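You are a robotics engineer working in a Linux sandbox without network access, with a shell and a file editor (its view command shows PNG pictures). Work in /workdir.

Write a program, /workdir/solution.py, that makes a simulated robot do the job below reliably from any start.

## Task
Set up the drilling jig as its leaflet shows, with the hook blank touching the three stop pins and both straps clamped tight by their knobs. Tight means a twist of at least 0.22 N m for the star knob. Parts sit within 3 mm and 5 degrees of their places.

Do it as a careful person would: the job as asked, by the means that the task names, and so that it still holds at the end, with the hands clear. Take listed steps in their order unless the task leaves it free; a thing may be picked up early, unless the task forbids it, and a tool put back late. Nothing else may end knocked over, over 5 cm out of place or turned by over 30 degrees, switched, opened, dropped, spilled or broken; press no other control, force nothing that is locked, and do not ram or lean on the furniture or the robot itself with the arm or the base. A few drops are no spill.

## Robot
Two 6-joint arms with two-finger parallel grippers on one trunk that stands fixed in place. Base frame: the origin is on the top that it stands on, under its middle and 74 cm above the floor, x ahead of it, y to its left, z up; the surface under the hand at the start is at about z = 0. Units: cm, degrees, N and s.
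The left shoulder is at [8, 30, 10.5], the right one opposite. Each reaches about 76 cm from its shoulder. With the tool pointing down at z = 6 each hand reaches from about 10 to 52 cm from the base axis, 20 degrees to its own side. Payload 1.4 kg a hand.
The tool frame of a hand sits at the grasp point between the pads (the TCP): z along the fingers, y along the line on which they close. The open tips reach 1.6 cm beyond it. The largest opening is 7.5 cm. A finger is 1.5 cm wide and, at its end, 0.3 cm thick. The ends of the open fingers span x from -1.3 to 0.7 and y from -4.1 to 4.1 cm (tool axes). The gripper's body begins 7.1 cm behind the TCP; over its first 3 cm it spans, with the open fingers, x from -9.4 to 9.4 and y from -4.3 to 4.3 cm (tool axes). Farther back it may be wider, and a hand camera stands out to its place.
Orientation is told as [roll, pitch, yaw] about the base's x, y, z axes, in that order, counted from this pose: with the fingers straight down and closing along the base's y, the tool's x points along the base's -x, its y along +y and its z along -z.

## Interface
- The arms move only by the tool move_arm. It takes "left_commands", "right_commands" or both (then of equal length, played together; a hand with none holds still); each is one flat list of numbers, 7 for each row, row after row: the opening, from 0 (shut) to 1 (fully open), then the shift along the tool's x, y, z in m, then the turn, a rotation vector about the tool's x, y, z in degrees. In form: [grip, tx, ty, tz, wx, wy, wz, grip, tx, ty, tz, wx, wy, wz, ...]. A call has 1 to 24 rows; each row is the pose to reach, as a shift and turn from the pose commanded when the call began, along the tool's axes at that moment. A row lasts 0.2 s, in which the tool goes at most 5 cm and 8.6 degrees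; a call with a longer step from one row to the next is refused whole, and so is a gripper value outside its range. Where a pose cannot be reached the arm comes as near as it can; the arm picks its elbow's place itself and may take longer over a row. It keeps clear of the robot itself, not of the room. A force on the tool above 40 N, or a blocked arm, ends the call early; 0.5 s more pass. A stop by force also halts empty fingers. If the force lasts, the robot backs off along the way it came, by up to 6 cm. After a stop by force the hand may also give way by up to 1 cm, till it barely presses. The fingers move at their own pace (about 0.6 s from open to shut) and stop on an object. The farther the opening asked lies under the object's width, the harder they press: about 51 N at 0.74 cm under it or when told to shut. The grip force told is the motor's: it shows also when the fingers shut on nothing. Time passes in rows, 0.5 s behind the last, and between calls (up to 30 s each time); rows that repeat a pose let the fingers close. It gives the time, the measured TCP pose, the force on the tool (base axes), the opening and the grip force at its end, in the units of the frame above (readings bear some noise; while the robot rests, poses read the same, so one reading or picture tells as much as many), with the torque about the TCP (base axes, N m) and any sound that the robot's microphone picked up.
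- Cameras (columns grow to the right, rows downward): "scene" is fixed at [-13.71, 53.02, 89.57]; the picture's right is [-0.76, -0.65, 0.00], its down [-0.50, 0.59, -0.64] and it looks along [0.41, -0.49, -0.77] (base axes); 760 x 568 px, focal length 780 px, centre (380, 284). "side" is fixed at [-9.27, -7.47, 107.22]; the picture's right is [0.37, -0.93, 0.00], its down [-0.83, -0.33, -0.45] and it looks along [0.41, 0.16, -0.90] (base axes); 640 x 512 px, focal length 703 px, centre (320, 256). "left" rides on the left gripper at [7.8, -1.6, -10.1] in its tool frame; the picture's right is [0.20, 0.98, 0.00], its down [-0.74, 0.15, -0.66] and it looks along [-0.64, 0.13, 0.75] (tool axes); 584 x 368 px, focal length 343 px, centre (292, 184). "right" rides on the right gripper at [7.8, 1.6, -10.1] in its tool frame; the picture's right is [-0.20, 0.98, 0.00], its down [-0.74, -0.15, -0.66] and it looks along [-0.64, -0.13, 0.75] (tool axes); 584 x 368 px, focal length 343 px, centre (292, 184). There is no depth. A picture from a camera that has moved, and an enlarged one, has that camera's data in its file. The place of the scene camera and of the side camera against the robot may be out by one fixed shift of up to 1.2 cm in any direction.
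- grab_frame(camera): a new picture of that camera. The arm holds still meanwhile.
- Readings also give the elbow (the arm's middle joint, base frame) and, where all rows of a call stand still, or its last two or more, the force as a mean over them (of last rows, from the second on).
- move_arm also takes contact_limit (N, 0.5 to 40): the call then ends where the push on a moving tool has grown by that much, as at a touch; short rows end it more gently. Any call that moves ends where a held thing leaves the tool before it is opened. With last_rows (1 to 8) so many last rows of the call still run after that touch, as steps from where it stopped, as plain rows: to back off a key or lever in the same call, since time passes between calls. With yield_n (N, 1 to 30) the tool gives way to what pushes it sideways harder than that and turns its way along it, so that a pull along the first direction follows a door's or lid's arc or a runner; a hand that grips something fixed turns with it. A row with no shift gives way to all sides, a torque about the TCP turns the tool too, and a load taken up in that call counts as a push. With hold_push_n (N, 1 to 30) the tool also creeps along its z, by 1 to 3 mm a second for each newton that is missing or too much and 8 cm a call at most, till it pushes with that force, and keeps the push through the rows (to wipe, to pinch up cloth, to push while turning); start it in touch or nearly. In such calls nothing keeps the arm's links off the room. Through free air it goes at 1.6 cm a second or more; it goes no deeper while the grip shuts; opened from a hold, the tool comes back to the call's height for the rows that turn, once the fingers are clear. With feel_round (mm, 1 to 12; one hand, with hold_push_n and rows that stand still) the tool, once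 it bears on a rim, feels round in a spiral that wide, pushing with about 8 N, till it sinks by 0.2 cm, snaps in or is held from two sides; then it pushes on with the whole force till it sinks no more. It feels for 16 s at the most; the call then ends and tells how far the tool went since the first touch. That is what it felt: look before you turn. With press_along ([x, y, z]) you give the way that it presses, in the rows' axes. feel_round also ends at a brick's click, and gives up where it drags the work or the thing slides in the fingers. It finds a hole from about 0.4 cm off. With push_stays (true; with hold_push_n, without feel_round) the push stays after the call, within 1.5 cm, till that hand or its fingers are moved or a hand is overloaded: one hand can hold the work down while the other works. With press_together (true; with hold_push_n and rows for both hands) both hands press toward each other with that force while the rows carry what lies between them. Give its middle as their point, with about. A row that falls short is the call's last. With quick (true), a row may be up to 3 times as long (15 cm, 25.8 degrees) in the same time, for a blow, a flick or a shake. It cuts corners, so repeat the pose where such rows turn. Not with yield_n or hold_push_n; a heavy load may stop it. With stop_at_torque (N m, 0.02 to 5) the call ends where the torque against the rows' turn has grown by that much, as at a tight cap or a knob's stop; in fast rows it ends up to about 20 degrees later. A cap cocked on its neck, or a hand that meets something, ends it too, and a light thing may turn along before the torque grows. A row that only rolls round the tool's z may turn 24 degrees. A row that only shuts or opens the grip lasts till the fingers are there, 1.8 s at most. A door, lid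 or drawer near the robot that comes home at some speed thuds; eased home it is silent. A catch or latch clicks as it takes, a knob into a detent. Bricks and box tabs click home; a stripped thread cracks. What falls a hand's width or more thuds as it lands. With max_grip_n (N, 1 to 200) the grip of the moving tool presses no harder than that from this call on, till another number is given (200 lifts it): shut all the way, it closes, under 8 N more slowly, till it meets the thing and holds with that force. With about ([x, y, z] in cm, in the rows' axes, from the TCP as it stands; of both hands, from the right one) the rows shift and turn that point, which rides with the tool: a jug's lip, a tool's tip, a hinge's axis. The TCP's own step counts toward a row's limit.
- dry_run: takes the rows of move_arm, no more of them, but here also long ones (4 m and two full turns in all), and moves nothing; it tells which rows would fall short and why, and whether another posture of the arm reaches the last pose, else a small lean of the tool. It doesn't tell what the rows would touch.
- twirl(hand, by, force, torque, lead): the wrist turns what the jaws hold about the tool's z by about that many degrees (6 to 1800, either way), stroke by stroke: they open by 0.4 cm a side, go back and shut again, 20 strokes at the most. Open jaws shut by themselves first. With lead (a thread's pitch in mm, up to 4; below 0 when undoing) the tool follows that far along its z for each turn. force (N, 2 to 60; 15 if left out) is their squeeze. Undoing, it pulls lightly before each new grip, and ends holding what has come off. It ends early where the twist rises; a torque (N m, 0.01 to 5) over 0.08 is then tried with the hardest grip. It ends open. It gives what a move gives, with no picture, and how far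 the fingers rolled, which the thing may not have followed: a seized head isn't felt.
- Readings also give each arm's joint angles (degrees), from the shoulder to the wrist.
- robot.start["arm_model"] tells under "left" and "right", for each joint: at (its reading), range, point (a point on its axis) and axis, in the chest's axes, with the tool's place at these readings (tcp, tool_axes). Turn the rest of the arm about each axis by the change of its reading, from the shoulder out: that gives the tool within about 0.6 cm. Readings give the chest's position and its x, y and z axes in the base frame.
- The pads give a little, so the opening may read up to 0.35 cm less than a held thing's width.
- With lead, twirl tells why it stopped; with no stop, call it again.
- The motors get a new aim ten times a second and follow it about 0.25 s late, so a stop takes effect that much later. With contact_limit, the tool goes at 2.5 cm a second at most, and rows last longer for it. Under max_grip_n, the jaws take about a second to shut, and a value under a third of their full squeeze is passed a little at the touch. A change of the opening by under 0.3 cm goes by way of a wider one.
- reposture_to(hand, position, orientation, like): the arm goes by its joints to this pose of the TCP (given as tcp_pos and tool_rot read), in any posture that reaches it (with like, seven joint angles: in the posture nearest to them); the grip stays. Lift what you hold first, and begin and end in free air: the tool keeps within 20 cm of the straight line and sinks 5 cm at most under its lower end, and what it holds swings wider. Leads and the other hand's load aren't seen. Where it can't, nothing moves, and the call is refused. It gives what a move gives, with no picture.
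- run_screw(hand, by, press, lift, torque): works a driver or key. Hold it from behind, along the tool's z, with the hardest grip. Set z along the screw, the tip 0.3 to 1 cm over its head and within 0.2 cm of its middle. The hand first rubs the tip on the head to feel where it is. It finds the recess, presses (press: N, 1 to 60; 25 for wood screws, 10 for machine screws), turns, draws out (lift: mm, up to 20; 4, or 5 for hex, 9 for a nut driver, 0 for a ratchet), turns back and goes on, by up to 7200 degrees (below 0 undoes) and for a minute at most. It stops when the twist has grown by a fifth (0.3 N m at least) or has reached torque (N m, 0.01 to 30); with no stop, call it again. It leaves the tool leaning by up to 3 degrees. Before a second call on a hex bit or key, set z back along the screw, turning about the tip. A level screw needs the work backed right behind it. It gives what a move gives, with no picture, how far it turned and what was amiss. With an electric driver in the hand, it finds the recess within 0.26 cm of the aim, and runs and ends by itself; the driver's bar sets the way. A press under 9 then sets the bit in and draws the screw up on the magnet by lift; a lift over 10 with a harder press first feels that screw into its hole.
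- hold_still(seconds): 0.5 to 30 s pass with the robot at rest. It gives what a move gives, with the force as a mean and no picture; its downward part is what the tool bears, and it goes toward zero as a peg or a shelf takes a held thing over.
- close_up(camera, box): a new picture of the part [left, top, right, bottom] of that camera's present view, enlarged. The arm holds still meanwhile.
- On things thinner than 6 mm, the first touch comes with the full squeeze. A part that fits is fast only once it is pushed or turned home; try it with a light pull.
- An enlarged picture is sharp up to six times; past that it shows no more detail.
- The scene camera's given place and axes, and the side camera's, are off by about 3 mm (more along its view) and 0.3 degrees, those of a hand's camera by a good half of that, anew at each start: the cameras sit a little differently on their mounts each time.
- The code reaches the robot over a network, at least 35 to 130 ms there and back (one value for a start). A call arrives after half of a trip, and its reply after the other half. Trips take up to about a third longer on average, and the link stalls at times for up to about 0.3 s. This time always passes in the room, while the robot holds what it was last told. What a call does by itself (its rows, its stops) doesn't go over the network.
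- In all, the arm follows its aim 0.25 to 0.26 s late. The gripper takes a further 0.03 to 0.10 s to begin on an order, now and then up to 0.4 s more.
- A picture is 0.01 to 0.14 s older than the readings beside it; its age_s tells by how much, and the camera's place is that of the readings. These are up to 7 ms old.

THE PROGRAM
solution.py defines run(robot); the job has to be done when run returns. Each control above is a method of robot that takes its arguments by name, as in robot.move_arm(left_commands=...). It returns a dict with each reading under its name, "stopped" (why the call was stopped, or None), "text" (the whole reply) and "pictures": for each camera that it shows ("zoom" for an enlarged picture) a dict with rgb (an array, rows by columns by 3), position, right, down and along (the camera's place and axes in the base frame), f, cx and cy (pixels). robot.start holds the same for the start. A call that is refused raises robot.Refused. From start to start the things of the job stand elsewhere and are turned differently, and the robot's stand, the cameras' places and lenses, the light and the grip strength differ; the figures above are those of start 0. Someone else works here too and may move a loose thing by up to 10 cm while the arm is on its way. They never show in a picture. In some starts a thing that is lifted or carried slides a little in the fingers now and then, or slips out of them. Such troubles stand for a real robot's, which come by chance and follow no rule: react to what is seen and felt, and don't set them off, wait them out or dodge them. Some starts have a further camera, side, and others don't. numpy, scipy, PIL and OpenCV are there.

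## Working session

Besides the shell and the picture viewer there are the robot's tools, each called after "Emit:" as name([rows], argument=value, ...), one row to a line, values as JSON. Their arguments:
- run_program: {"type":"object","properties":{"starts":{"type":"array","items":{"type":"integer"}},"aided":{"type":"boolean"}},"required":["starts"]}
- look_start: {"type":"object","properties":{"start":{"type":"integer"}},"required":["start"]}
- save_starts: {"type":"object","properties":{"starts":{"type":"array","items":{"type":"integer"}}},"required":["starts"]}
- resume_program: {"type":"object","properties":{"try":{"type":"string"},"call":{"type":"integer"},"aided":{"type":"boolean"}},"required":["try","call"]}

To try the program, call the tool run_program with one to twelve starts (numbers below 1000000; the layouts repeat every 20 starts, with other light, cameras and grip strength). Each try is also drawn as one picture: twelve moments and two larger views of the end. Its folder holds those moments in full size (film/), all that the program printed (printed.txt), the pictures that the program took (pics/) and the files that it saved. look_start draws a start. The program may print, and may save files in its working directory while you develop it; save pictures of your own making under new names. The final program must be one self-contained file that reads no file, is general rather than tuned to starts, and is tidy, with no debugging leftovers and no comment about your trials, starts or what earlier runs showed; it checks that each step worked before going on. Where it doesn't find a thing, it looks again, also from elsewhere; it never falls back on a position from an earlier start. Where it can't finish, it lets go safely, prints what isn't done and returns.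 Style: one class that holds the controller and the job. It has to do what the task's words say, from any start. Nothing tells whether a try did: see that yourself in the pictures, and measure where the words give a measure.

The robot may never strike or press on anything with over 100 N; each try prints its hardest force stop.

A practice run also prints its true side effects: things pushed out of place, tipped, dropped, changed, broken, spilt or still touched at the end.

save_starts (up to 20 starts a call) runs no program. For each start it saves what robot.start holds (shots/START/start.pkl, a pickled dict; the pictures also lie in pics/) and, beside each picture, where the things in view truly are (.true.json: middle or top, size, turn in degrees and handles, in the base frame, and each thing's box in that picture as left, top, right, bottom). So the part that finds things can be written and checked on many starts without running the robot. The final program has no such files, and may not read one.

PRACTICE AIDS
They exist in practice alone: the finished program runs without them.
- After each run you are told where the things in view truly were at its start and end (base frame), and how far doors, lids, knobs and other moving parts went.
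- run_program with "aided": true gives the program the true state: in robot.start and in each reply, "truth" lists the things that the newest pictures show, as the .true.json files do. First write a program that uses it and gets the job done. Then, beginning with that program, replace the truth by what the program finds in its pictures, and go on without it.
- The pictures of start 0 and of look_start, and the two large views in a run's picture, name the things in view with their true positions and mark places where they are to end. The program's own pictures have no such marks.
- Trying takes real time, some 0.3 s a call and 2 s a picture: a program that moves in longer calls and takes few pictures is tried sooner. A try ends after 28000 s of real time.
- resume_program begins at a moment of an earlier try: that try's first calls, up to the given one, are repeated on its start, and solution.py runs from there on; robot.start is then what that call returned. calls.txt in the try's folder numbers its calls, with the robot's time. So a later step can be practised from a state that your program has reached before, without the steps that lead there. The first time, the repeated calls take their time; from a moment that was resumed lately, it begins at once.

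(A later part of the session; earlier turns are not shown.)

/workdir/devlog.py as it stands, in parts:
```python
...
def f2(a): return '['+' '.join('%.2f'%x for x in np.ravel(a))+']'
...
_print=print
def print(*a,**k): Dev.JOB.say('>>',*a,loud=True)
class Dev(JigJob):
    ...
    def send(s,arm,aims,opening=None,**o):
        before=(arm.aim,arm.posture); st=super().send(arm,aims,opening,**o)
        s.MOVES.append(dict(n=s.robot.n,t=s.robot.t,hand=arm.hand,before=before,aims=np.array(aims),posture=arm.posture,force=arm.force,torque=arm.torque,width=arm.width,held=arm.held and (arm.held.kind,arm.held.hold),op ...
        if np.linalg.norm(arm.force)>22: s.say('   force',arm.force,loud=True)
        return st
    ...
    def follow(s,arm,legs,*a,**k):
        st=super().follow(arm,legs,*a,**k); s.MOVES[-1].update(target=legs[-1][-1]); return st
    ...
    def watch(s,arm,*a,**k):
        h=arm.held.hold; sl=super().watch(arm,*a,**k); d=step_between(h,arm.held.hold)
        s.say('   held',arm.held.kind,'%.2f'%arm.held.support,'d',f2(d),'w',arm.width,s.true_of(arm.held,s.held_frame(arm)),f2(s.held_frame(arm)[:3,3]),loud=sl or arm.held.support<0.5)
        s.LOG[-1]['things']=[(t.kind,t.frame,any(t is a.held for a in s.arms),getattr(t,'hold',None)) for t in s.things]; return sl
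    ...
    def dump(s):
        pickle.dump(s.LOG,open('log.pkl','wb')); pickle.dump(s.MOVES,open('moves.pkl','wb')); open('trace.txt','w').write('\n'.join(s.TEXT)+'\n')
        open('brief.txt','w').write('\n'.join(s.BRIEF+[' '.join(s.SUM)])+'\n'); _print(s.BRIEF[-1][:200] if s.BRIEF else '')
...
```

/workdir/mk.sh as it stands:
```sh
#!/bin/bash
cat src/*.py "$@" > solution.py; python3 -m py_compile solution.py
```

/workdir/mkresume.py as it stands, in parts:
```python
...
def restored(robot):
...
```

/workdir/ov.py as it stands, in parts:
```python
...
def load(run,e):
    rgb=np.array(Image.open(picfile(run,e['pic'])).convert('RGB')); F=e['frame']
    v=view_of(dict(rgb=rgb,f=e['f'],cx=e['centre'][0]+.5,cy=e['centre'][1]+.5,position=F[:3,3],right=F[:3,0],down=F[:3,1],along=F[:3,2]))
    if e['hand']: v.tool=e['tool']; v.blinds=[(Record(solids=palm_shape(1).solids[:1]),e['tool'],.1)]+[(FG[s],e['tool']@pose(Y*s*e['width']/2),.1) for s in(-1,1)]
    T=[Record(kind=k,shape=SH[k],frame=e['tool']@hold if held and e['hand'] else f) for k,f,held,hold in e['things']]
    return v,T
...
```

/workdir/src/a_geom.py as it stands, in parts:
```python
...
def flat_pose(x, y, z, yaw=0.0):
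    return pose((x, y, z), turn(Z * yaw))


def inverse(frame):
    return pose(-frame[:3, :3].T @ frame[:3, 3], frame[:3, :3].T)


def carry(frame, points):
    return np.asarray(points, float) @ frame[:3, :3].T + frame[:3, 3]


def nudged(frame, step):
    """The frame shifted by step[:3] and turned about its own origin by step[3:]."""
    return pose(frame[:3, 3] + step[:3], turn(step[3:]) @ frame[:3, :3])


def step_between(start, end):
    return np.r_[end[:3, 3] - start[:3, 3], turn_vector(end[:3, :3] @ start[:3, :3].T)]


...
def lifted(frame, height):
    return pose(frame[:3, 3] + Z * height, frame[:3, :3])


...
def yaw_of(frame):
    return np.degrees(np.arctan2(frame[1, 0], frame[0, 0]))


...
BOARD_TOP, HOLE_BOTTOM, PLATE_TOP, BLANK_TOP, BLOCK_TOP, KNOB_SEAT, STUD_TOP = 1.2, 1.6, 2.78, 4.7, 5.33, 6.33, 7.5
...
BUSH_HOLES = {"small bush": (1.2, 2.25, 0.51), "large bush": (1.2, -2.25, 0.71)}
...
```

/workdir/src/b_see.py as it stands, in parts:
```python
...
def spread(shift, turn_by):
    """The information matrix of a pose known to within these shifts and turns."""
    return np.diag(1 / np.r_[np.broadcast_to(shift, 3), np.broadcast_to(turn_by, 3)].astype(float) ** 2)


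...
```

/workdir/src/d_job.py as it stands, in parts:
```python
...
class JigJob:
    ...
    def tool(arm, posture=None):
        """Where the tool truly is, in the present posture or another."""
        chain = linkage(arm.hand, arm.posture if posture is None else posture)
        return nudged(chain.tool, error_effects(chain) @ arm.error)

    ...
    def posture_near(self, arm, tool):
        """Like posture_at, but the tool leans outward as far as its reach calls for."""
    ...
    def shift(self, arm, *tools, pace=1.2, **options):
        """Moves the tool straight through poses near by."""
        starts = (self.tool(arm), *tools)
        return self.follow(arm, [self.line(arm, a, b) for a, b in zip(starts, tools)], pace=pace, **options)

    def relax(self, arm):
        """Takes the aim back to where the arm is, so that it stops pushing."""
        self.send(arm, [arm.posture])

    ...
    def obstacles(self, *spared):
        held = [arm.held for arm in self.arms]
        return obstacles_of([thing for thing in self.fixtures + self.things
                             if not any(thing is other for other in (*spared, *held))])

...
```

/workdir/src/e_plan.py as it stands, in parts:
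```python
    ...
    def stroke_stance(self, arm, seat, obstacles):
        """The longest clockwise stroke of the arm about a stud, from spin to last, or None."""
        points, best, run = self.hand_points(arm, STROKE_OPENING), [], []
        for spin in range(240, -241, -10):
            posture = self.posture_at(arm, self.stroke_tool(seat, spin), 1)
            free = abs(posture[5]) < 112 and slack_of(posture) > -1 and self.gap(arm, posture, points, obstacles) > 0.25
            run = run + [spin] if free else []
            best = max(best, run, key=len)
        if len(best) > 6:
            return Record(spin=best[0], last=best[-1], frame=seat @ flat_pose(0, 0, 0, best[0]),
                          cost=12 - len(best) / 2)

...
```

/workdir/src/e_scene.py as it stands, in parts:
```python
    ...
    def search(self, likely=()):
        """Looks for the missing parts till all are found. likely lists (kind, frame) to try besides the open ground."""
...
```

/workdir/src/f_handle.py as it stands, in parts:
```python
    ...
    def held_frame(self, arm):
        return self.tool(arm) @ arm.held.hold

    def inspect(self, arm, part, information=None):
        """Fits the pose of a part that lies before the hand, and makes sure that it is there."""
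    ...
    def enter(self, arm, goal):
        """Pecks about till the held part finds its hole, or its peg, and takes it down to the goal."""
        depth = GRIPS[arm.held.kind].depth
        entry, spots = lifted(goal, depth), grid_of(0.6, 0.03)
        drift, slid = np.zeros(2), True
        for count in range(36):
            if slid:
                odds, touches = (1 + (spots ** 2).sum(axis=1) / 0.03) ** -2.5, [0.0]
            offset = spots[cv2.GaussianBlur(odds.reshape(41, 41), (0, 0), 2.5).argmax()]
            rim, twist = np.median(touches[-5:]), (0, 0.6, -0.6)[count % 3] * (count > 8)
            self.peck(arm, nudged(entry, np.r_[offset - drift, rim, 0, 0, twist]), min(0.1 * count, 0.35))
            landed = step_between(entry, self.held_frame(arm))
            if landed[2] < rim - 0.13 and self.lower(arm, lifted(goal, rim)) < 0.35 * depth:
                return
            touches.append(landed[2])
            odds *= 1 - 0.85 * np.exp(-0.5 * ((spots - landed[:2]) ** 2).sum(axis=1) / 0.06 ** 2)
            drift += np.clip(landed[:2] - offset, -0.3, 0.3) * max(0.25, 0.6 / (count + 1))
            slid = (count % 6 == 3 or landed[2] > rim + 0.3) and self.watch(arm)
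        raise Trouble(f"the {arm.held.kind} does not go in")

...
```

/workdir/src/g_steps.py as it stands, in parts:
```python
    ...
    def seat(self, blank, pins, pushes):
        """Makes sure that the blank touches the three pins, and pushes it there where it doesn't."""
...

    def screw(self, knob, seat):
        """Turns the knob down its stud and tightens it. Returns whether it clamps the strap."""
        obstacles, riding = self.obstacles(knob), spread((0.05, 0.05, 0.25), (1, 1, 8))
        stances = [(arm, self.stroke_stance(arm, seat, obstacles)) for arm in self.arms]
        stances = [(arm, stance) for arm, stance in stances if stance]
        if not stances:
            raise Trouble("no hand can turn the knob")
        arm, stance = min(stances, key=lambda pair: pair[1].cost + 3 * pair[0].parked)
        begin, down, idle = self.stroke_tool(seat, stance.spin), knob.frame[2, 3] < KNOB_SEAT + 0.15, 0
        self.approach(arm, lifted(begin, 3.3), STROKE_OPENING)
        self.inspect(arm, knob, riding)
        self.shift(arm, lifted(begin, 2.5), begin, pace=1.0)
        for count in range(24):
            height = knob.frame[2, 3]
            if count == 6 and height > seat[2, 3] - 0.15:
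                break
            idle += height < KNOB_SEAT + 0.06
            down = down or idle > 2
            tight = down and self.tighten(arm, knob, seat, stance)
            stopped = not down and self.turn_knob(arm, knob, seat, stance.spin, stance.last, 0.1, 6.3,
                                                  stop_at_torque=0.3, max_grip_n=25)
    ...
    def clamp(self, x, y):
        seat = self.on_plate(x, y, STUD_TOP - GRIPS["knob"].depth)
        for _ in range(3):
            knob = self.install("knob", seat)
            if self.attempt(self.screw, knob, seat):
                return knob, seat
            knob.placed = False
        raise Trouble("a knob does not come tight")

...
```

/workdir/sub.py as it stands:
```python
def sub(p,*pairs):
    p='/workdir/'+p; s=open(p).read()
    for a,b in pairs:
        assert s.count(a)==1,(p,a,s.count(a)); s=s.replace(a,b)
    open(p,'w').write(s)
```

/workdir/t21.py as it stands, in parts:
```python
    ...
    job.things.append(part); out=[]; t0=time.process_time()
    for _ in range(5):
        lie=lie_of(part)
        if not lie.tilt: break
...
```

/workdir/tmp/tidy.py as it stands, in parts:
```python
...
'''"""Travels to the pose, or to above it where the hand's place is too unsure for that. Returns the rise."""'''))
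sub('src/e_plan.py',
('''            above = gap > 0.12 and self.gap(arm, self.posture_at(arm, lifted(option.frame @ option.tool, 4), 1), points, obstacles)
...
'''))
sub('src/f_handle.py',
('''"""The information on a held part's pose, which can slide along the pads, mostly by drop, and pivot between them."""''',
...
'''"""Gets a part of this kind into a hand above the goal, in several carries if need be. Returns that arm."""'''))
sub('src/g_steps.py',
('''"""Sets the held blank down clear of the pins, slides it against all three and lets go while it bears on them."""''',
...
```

```bash
cd /workdir && cat > exp6.py <<'E'
def run(robot):
    j=restored(robot); arm=j.ARM
    try:
        j.watch(arm); t=[t for t in j.things if t.kind=='template'][0]
        goal=flat_pose(*carry(t.frame,(*BUSH_HOLES[arm.held.kind][:2],0))[:2],BLANK_TOP,yaw_of(j.held_frame(arm))); j.goal=goal
        def at(tag):
            d=step_between(goal,j.held_frame(arm)); _print(tag,f2(d[:3]),arm.force,arm.width,'IN'*int(d[2]<0.43))
            if d[2]<0.43: j.shift(arm,lifted(j.tool(arm),1.0),pace=0.4); j.watch(arm)
        def peck(o=(0,0.05)): j.peck(arm,nudged(lifted(goal,0.58),np.r_[o,0,0,0,0]),0.35)
        hold=lambda: inverse(arm.held.hold)
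        for rep in range(2):
            peck(); at('base'); j.relax(arm)
            j.send(arm,[arm.aim]*3,0,hold_push_n=8,feel_round=3); _print([l for l in j.robot.last['text'].split('\n') if not l.startswith(('left_','right_','chest','t:'))]); arm.aim=arm.posture; at('feel')
            j.shift(arm,lifted(goal,1.5)@hold(),pace=0.5); j.watch(arm)
        for rep in range(2):
            peck(); at('base')
            a=np.linspace(0,6*np.pi,37); ring=[nudged(lifted(goal,0.1),np.r_[r*np.cos(x),0.05+r*np.sin(x),0,0,0,0])@hold() for x,r in zip(a,np.linspace(0.05,0.25,37))]
            j.follow(arm,[[j.posture_near(arm,p) for p in ring]],pace=0.15,free=False); at('rub')
            j.shift(arm,lifted(goal,1.5)@hold(),pace=0.5); j.watch(arm)
        j.send(arm,[arm.aim]*2,0,max_grip_n=6)
        for o in [(0,0.05),(0.05,0),(-0.05,0.1),(0.1,0.1)]: peck(o); at('light')
        j.watch(arm)
    except Exception: _print(traceback.format_exc())
    j.dump()
E
python3 mkresume.py 020_start34 134 exp6.py
```

```text
(no output)
```

Emit:
resume_program(try="020_start34", call=134, aided=true)

```text
start 34: the program ran to its end; ended at 357 s after 27 calls; force stops 0; side effects: jig template is still touched; jig bush small is still touched; picture: runs/025_start34/film.png
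truly, at the start (base frame, cm): stop pin middle [26.0, 32.5, 3.5], turned -90.0 degrees; stop pin middle [26.0, 38.0, 3.5], turned -90.0 degrees; stop pin middle [26.0, 43.5, 3.5], turned -90.0 degrees; hook blank middle [34.5, 40.5, 2.2], turned -87.0 degrees; drilling template middle [44.5, 40.5, 2.5], turned -90.0 degrees; small drill bush middle [45.4, -8.3, 2.2], turned -179.0 degrees; large drill bush middle [41.6, -26.3, 2.2], turned -145.0 degrees; heel block middle [31.4, -31.0, 2.1], turned 147.0 degrees; clamp strap middle [31.8, -9.5, 2.7], turned 0.0 degrees; heel block middle [56.0, -21.5, 2.5], turned -40.0 degrees; clamp strap middle [38.6, -9.5, 2.7], turned 0.0 degrees; star knob middle [28.5, -21.5, 3.3], turned -90.0 degrees; star knob middle [37.5, -21.5, 3.3], turned -90.0 degrees; jig plate middle [34.7, 14.0, 4.4], turned -90.0 degrees; drilling jig project board middle [47.0, 14.0, 1.4], turned -90.0 degrees; drilling jig leaflet middle [63.2, 14.0, 14.5], turned -90.0 degrees
truly, at the end (base frame, cm): stop pin middle [29.7, 23.6, 3.9], turned -123.0 degrees; stop pin middle [26.4, 18.1, 3.9], turned -148.0 degrees; stop pin middle [26.4, 10.1, 3.9], turned -169.0 degrees; hook blank middle [29.7, 14.1, 3.8], turned 90.0 degrees; drilling template middle [28.1, 14.1, 5.0], turned -90.0 degrees; small drill bush middle [29.2, 16.4, 6.3], turned 68.0 degrees; large drill bush middle [41.6, -26.3, 2.2], turned -145.0 degrees; heel block middle [31.4, -31.1, 2.1], turned 147.0 degrees; clamp strap middle [31.8, -9.5, 2.7], turned 0.0 degrees; heel block middle [56.0, -21.5, 2.5], turned -40.0 degrees; clamp strap middle [38.6, -9.5, 2.7], turned 0.0 degrees; star knob middle [28.5, -21.5, 3.3], turned -90.0 degrees; star knob middle [37.5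, -21.5, 3.3], turned -90.0 degrees; jig plate middle [34.7, 14.0, 4.4], turned -90.0 degrees; drilling jig project board middle [47.0, 14.0, 1.4], turned -90.0 degrees; drilling jig leaflet middle [63.2, 14.0, 14.5], turned -90.0 degrees
base [-0.05 -0.01 0.51] [ 3.7 -1.1  6.8] 1.59 
["left joints allow a turn about the tool's z of: [110.0, -130.0]", 'the left tool went since the first touch: [-0.04, 0.03, 0.0]']
feel [0.04 0.09 0.44] [ 2.7 -2.9 11.2] 1.59 
base [-0.11 -0.03 0.44] [ 1.7 -2.1 10.8] 1.59 
["left joints allow a turn about the tool's z of: [110.0, -130.0]", 'the left tool went since the first touch: [-0.02, 0.01, -0.01]']
feel [-0.09 0.02 0.44] [ 2.8 -1.  10.8] 1.59 
base [0.04 -0.34 0.53] [ 2.7 -1.  10.2] 1.59 
rub [0.08 -0.14 0.58] [ 3.8 -4.3  6.9] 1.59 
base [-0.14 0.01 0.50] [2.4 0.4 7.7] 1.59 
rub [-0.01 0.19 0.58] [-0.2 -0.7  1.8] 1.59 
light [-0.07 -0.00 0.50] [2.  0.3 5.9] 1.65 
light [-0.05 -0.05 0.48] [1.  1.1 4.5] 1.65 
light [-0.15 0.06 0.51] [0.7 0.7 4.5] 1.65 
light [-0.08 0.08 0.46] [1.5 0.2 5.4] 1.65 
9|2|315s    ! {'hold_push_n': 8, 'feel_round': 3} ['the left tool went since the first touch: [-0.02, 0.01, -0.01]'] 1.59 7.46
```

```bash
cd /workdir && cat > t34.py <<'E'
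import glob,re,sys
for f in sorted(sum([glob.glob('runs/%s_*/trace.txt'%r) for r in sys.argv[1:]],[])):
    s=f[5:-10].replace('_start','_')+' '; prev=None
    for l in open(f):
        if 'RESULT knob' in l: s+=' '
        m=re.search(r' turn (-?\d+) (-?\d+) (\w+) ',l)
        if m:
            a,b=int(m.group(1)),int(m.group(2))
            if abs(a-b)<8: s+='.' if a==prev else 's'
            else: s+='T' if m.group(3)=='True' else 'f'
            prev=b
        if 'SCREW' in l: s+='|'; prev=None
    print(s.replace('.'*13,'*'))
E
python3 t34.py 017 020 | cut -c1-120
```

```text
017_12 f ffffffffs*s...........|f ffffffffs*s..........|s|
017_17 f ffffffffTs...|f ffffffffTs.|s.|
017_20 f ffffffffs*s...........|f ffffffffs*s..........|s|
017_21 f ffffffffTs....|f ffffffffTs..|s.|
017_22 f fTfTs*Ts*fTs*fTs*Ts*s.......|f ffffffffs*s..........|s|
017_23 f ffffffffTs...|f ffffffffs*s..........|s.|
017_24 f ffffffffTs....|f ffffffffs*s...........|s|
017_26 f ffffffffs*s........|f ffffffffs*s..........|s.|
017_27 f ffffffffs*s*s...........|ff ffffffffs...|s.|
017_28 f ffffffffs*s*s............|ff ffffffffs....|s|
017_30 f ffffffffs*s...........|f ffffffffs*s..........|s|
017_31 f ffffffffs*s...........|f ffffffffs*s...........|s.|
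020_32 f ffffffffs*s..........|f ffffffffs*s.........|s|
020_34 f ffffffffs*s*s...........|f ffffffffs*s.........|s|
020_35 f ffffffffs*s..........|f fffffffffTs..|s.|
020_36 f ffffffffs*s..........|f ffffffffs*s..........|s|
020_38 f ffffffffs*s...........|f ffffffffs*s...........|s|
020_39 f fffffffffTs....|f ffffffffTs...|s|
020_41 f ffffffffs*s..........|f ffffffffs*s...........|s..|
020_43 f ffffffffs*s..........|f ffffffffs*s.........|s|
020_45 f ffffffffs*s..........|f ffffffffs*s..........|s.|
020_48 f fffffffffTs.....|f ffffffffs*s..........|s|
020_49 f ffffffffs*s.........|f ffffffffTs...|s|
020_50 f ffffffffs*s..........|f ffffffffs*s...........|s|
```

```bash
cd /workdir && python3 - <<'E'
from sub import sub
sub('src/g_steps.py',
('''    def screw(self, knob, seat):''','''    def sight_knob(self, arm, knob, seat):
        """Fits how far the knob has turned and sunk on its stud."""
        knob.frame = flat_pose(*seat[:2, 3], knob.frame[2, 3], yaw_of(knob.frame))
        self.inspect(arm, knob, spread((0.04, 0.04, 0.25), (0.4, 0.4, 8)))

    def screw(self, knob, seat):'''),
('''        obstacles, riding = self.obstacles(knob), spread((0.05, 0.05, 0.25), (1, 1, 8))
''','''        obstacles = self.obstacles(knob)
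'''),
('''        self.inspect(arm, knob, riding)
        self.shift(arm, lifted(begin, 2.5)''','''        self.sight_knob(arm, knob, seat)
        self.shift(arm, lifted(begin, 2.5)'''),
('for count in range(24):','for count in range(36):'),
('''                self.inspect(arm, knob, riding)
''','''                self.sight_knob(arm, knob, seat)
'''),
('''        self.inspect(arm, knob, riding)
        return tight''','''        self.sight_knob(arm, knob, seat)
        return tight'''))
sub('src/f_handle.py',('for count in range(36):','for count in range(18):'))
E
grep -n "riding" src/*.py; sed -n '/def sight_knob/,/def start_thread/p' src/g_steps.py; sed -n '/def lose/,/def sight_pose/p;/def search(/,/def survey/p' src/e_scene.py
```

```text
    def sight_knob(self, arm, knob, seat):
        """Fits how far the knob has turned and sunk on its stud."""
        knob.frame = flat_pose(*seat[:2, 3], knob.frame[2, 3], yaw_of(knob.frame))
        self.inspect(arm, knob, spread((0.04, 0.04, 0.25), (0.4, 0.4, 8)))

    def screw(self, knob, seat):
        """Turns the knob down its stud and tightens it. Returns whether it clamps the strap."""
        obstacles = self.obstacles(knob)
        stances = [(arm, self.stroke_stance(arm, seat, obstacles)) for arm in self.arms]
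        stances = [(arm, stance) for arm, stance in stances if stance]
        if not stances:
            raise Trouble("no hand can turn the knob")
        arm, stance = min(stances, key=lambda pair: pair[1].cost + 3 * pair[0].parked)
        begin, down, idle = self.stroke_tool(seat, stance.spin), knob.frame[2, 3] < KNOB_SEAT + 0.15, 0
        self.approach(arm, lifted(begin, 3.3), STROKE_OPENING)
        self.sight_knob(arm, knob, seat)
        self.shift(arm, lifted(begin, 2.5), begin, pace=1.0)
        for count in range(36):
            height = knob.frame[2, 3]
            if count == 6 and height > seat[2, 3] - 0.15:
                break
            idle += height < KNOB_SEAT + 0.06
            down = down or idle > 2
            tight = down and self.tighten(arm, knob, seat, stance)
            stopped = not down and self.turn_knob(arm, knob, seat, stance.spin, stance.last, 0.1, 6.3,
                                                  stop_at_torque=0.3, max_grip_n=25)
            self.relax(arm)
            if tight:
                break
            self.stroke(arm, seat, self.spin_of(arm, seat, stance), stance.spin, 0, 11, opening=STROKE_OPENING, wait=1)
            if stopped or count % 3 == 2:
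                self.sight_knob(arm, knob, seat)
            down = bool(stopped) and knob.frame[2, 3] < KNOB_SEAT + 0.3
        self.shift(arm, lifted(self.tool(arm), 3.3), opening=STROKE_OPENING, wait=2, pace=1.0)
        self.sight_knob(arm, knob, seat)
        return tight and knob.frame[2, 3] < KNOB_SEAT + 0.3

    def start_thread(self, arm):
    def lose(self, part, why):
        self.forget(part)
        raise Trouble(f"the {part.kind} {why}")

    def sight_pose(self, arm, swing, radius):
    def search(self, likely=()):
        """Looks for the missing parts till all are found. likely lists (kind, frame) to try besides the open ground."""
        if not self.missing:
            return
        hints = {kind: [] for kind in COLOURS}
        for number, (view, middle, reach) in enumerate(self.search_views(self.missing[0].frame)):
            for part in list(self.missing):
                frames, lies = [frame for kind, frame in [*likely, *self.rests] if kind == part.kind], LIES[part.kind]
                mark_known(view, self.things)
                if part.frame is not None:
                    below = flat_pose(*part.frame[:2, 3], 0, yaw_of(part.frame))
                    frames.append(self.resting(part.kind, lies[0], below, self.obstacles()))
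                    frames += self.guesses(view, part.kind, lies, part.frame[:3, 3], 7, 4)
                elif number < len(self.room_cameras):
                    lies = lies[:1]
                self.mask_known(view)
                frames += self.guesses(view, part.kind, lies, middle, reach, 6)
                found = self.find(view, part.kind, frames, hints[part.kind])
                if found is not None:
                    part.frame = found
                    self.things.append(part)
                    self.missing = [other for other in self.missing if other is not part]
                    hints[part.kind] = [hint for hint in hints[part.kind] if not same_place(hint, part, 3)]
            if not self.missing:
                return
        if not self.ruled_out:
            raise Trouble(f"the {self.missing[0].kind} is nowhere to be seen")
        self.ruled_out = []
        self.search(likely)

    def survey(self):
```

```bash
cd /workdir && cat > t35.py <<'E'
import pickle,glob,sys,numpy as np
out=[]
for d in sorted(sum([glob.glob('runs/%s_start*'%r) for r in sys.argv[1:]],[])):
    M=[m for m in pickle.load(open(d+'/moves.pkl','rb')) if m['options'].get('stop_at_torque')]
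    G={}
    for m in M: G.setdefault((m['hand'],round(m['tool'][1,3]/4)),[]).append(m)
    for (h,_),ms in G.items():
        out.append((min(m['aims'][:,2].min() for m in ms),'%s%s y%.0f stops%d F%.0f'%(d[5:].replace('_start','_'),h[0],ms[0]['tool'][1,3],sum(bool(m['stopped']) for m in ms),max(np.linalg.norm(m['force']) for m in ms))))
for a,s in sorted(out)[:22]: print('%.0f'%a,s)
print(np.round(sorted(a for a,s in out)[22:]))
E
python3 t35.py 017 020 022
```

```text
44 017_22r y2 stops6 F9
45 022_3002r y2 stops6 F12
45 020_38r y1 stops0 F7
53 020_39r y-3 stops1 F9
56 017_27r y-3 stops0 F9
56 017_24r y-3 stops1 F8
57 020_36r y-2 stops0 F7
57 017_31r y-2 stops0 F8
58 020_35r y-3 stops0 F7
59 022_9008r y-3 stops1 F9
60 020_48r y-2 stops1 F8
60 020_49l y2 stops0 F7
60 017_28r y-2 stops0 F9
60 020_45r y-2 stops0 F10
61 017_20r y-3 stops0 F8
70 017_17l y7 stops1 F7
73 017_12r y-3 stops0 F8
74 020_32r y-3 stops0 F8
74 020_43l y7 stops0 F8
74 020_41l y8 stops0 F7
74 017_21l y8 stops1 F7
74 017_23l y7 stops1 F5
[74. 77. 77. 77. 78. 78. 78. 79. 79. 80. 80. 80. 80. 80. 81. 82. 83. 83.
 89. 89. 89. 89. 90. 93. 95. 96. 96. 96. 96. 97. 97.]
```

```bash
cd /workdir && python3 - <<'E'
from sub import sub
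sub('src/e_plan.py',
('''        """The longest clockwise stroke of the arm about a stud, from spin to last, or None."""
''','''        """The longest clockwise stroke of the arm about a stud, from spin to last, or None.

        One that straightens the elbow costs more: the arm is stiff there and bears on the stud.
        """
'''),
('run = run + [spin] if free else []','run = run + [(spin, posture[2])] if free else []'),
('''            return Record(spin=best[0], last=best[-1], frame=seat @ flat_pose(0, 0, 0, best[0]),
                          cost=12 - len(best) / 2)''','''            spins, elbows = np.array(best).T
            return Record(spin=spins[0], last=spins[-1], frame=seat @ flat_pose(0, 0, 0, spins[0]),
                          cost=12 - len(best) / 2 + 0.45 * max(0, 55 - elbows.min()))'''))
sub('src/g_steps.py',('''        for _ in range(3):
            knob = self.install''','''        for _ in range(5):
            knob = self.install'''))
E
./mk.sh devlog.py && (time python3 mock.py 2) 2>&1 | tail -8 | cut -c1-300
```

```text
296|118|727s >> The jig is set up.
2 cpu 28  pin:l0 pin:l0 pin:l0 bla:l0 push push tem:l0 push push push push sma:l0 lar:l0 blo:r7 blo:r0l0 str:r7 str:l25 push push push push kno:r0l0 screw:True kno:r0l0 screw:True screw:True

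real	0m29.843s
user	0m29.539s
sys	0m0.154s
```

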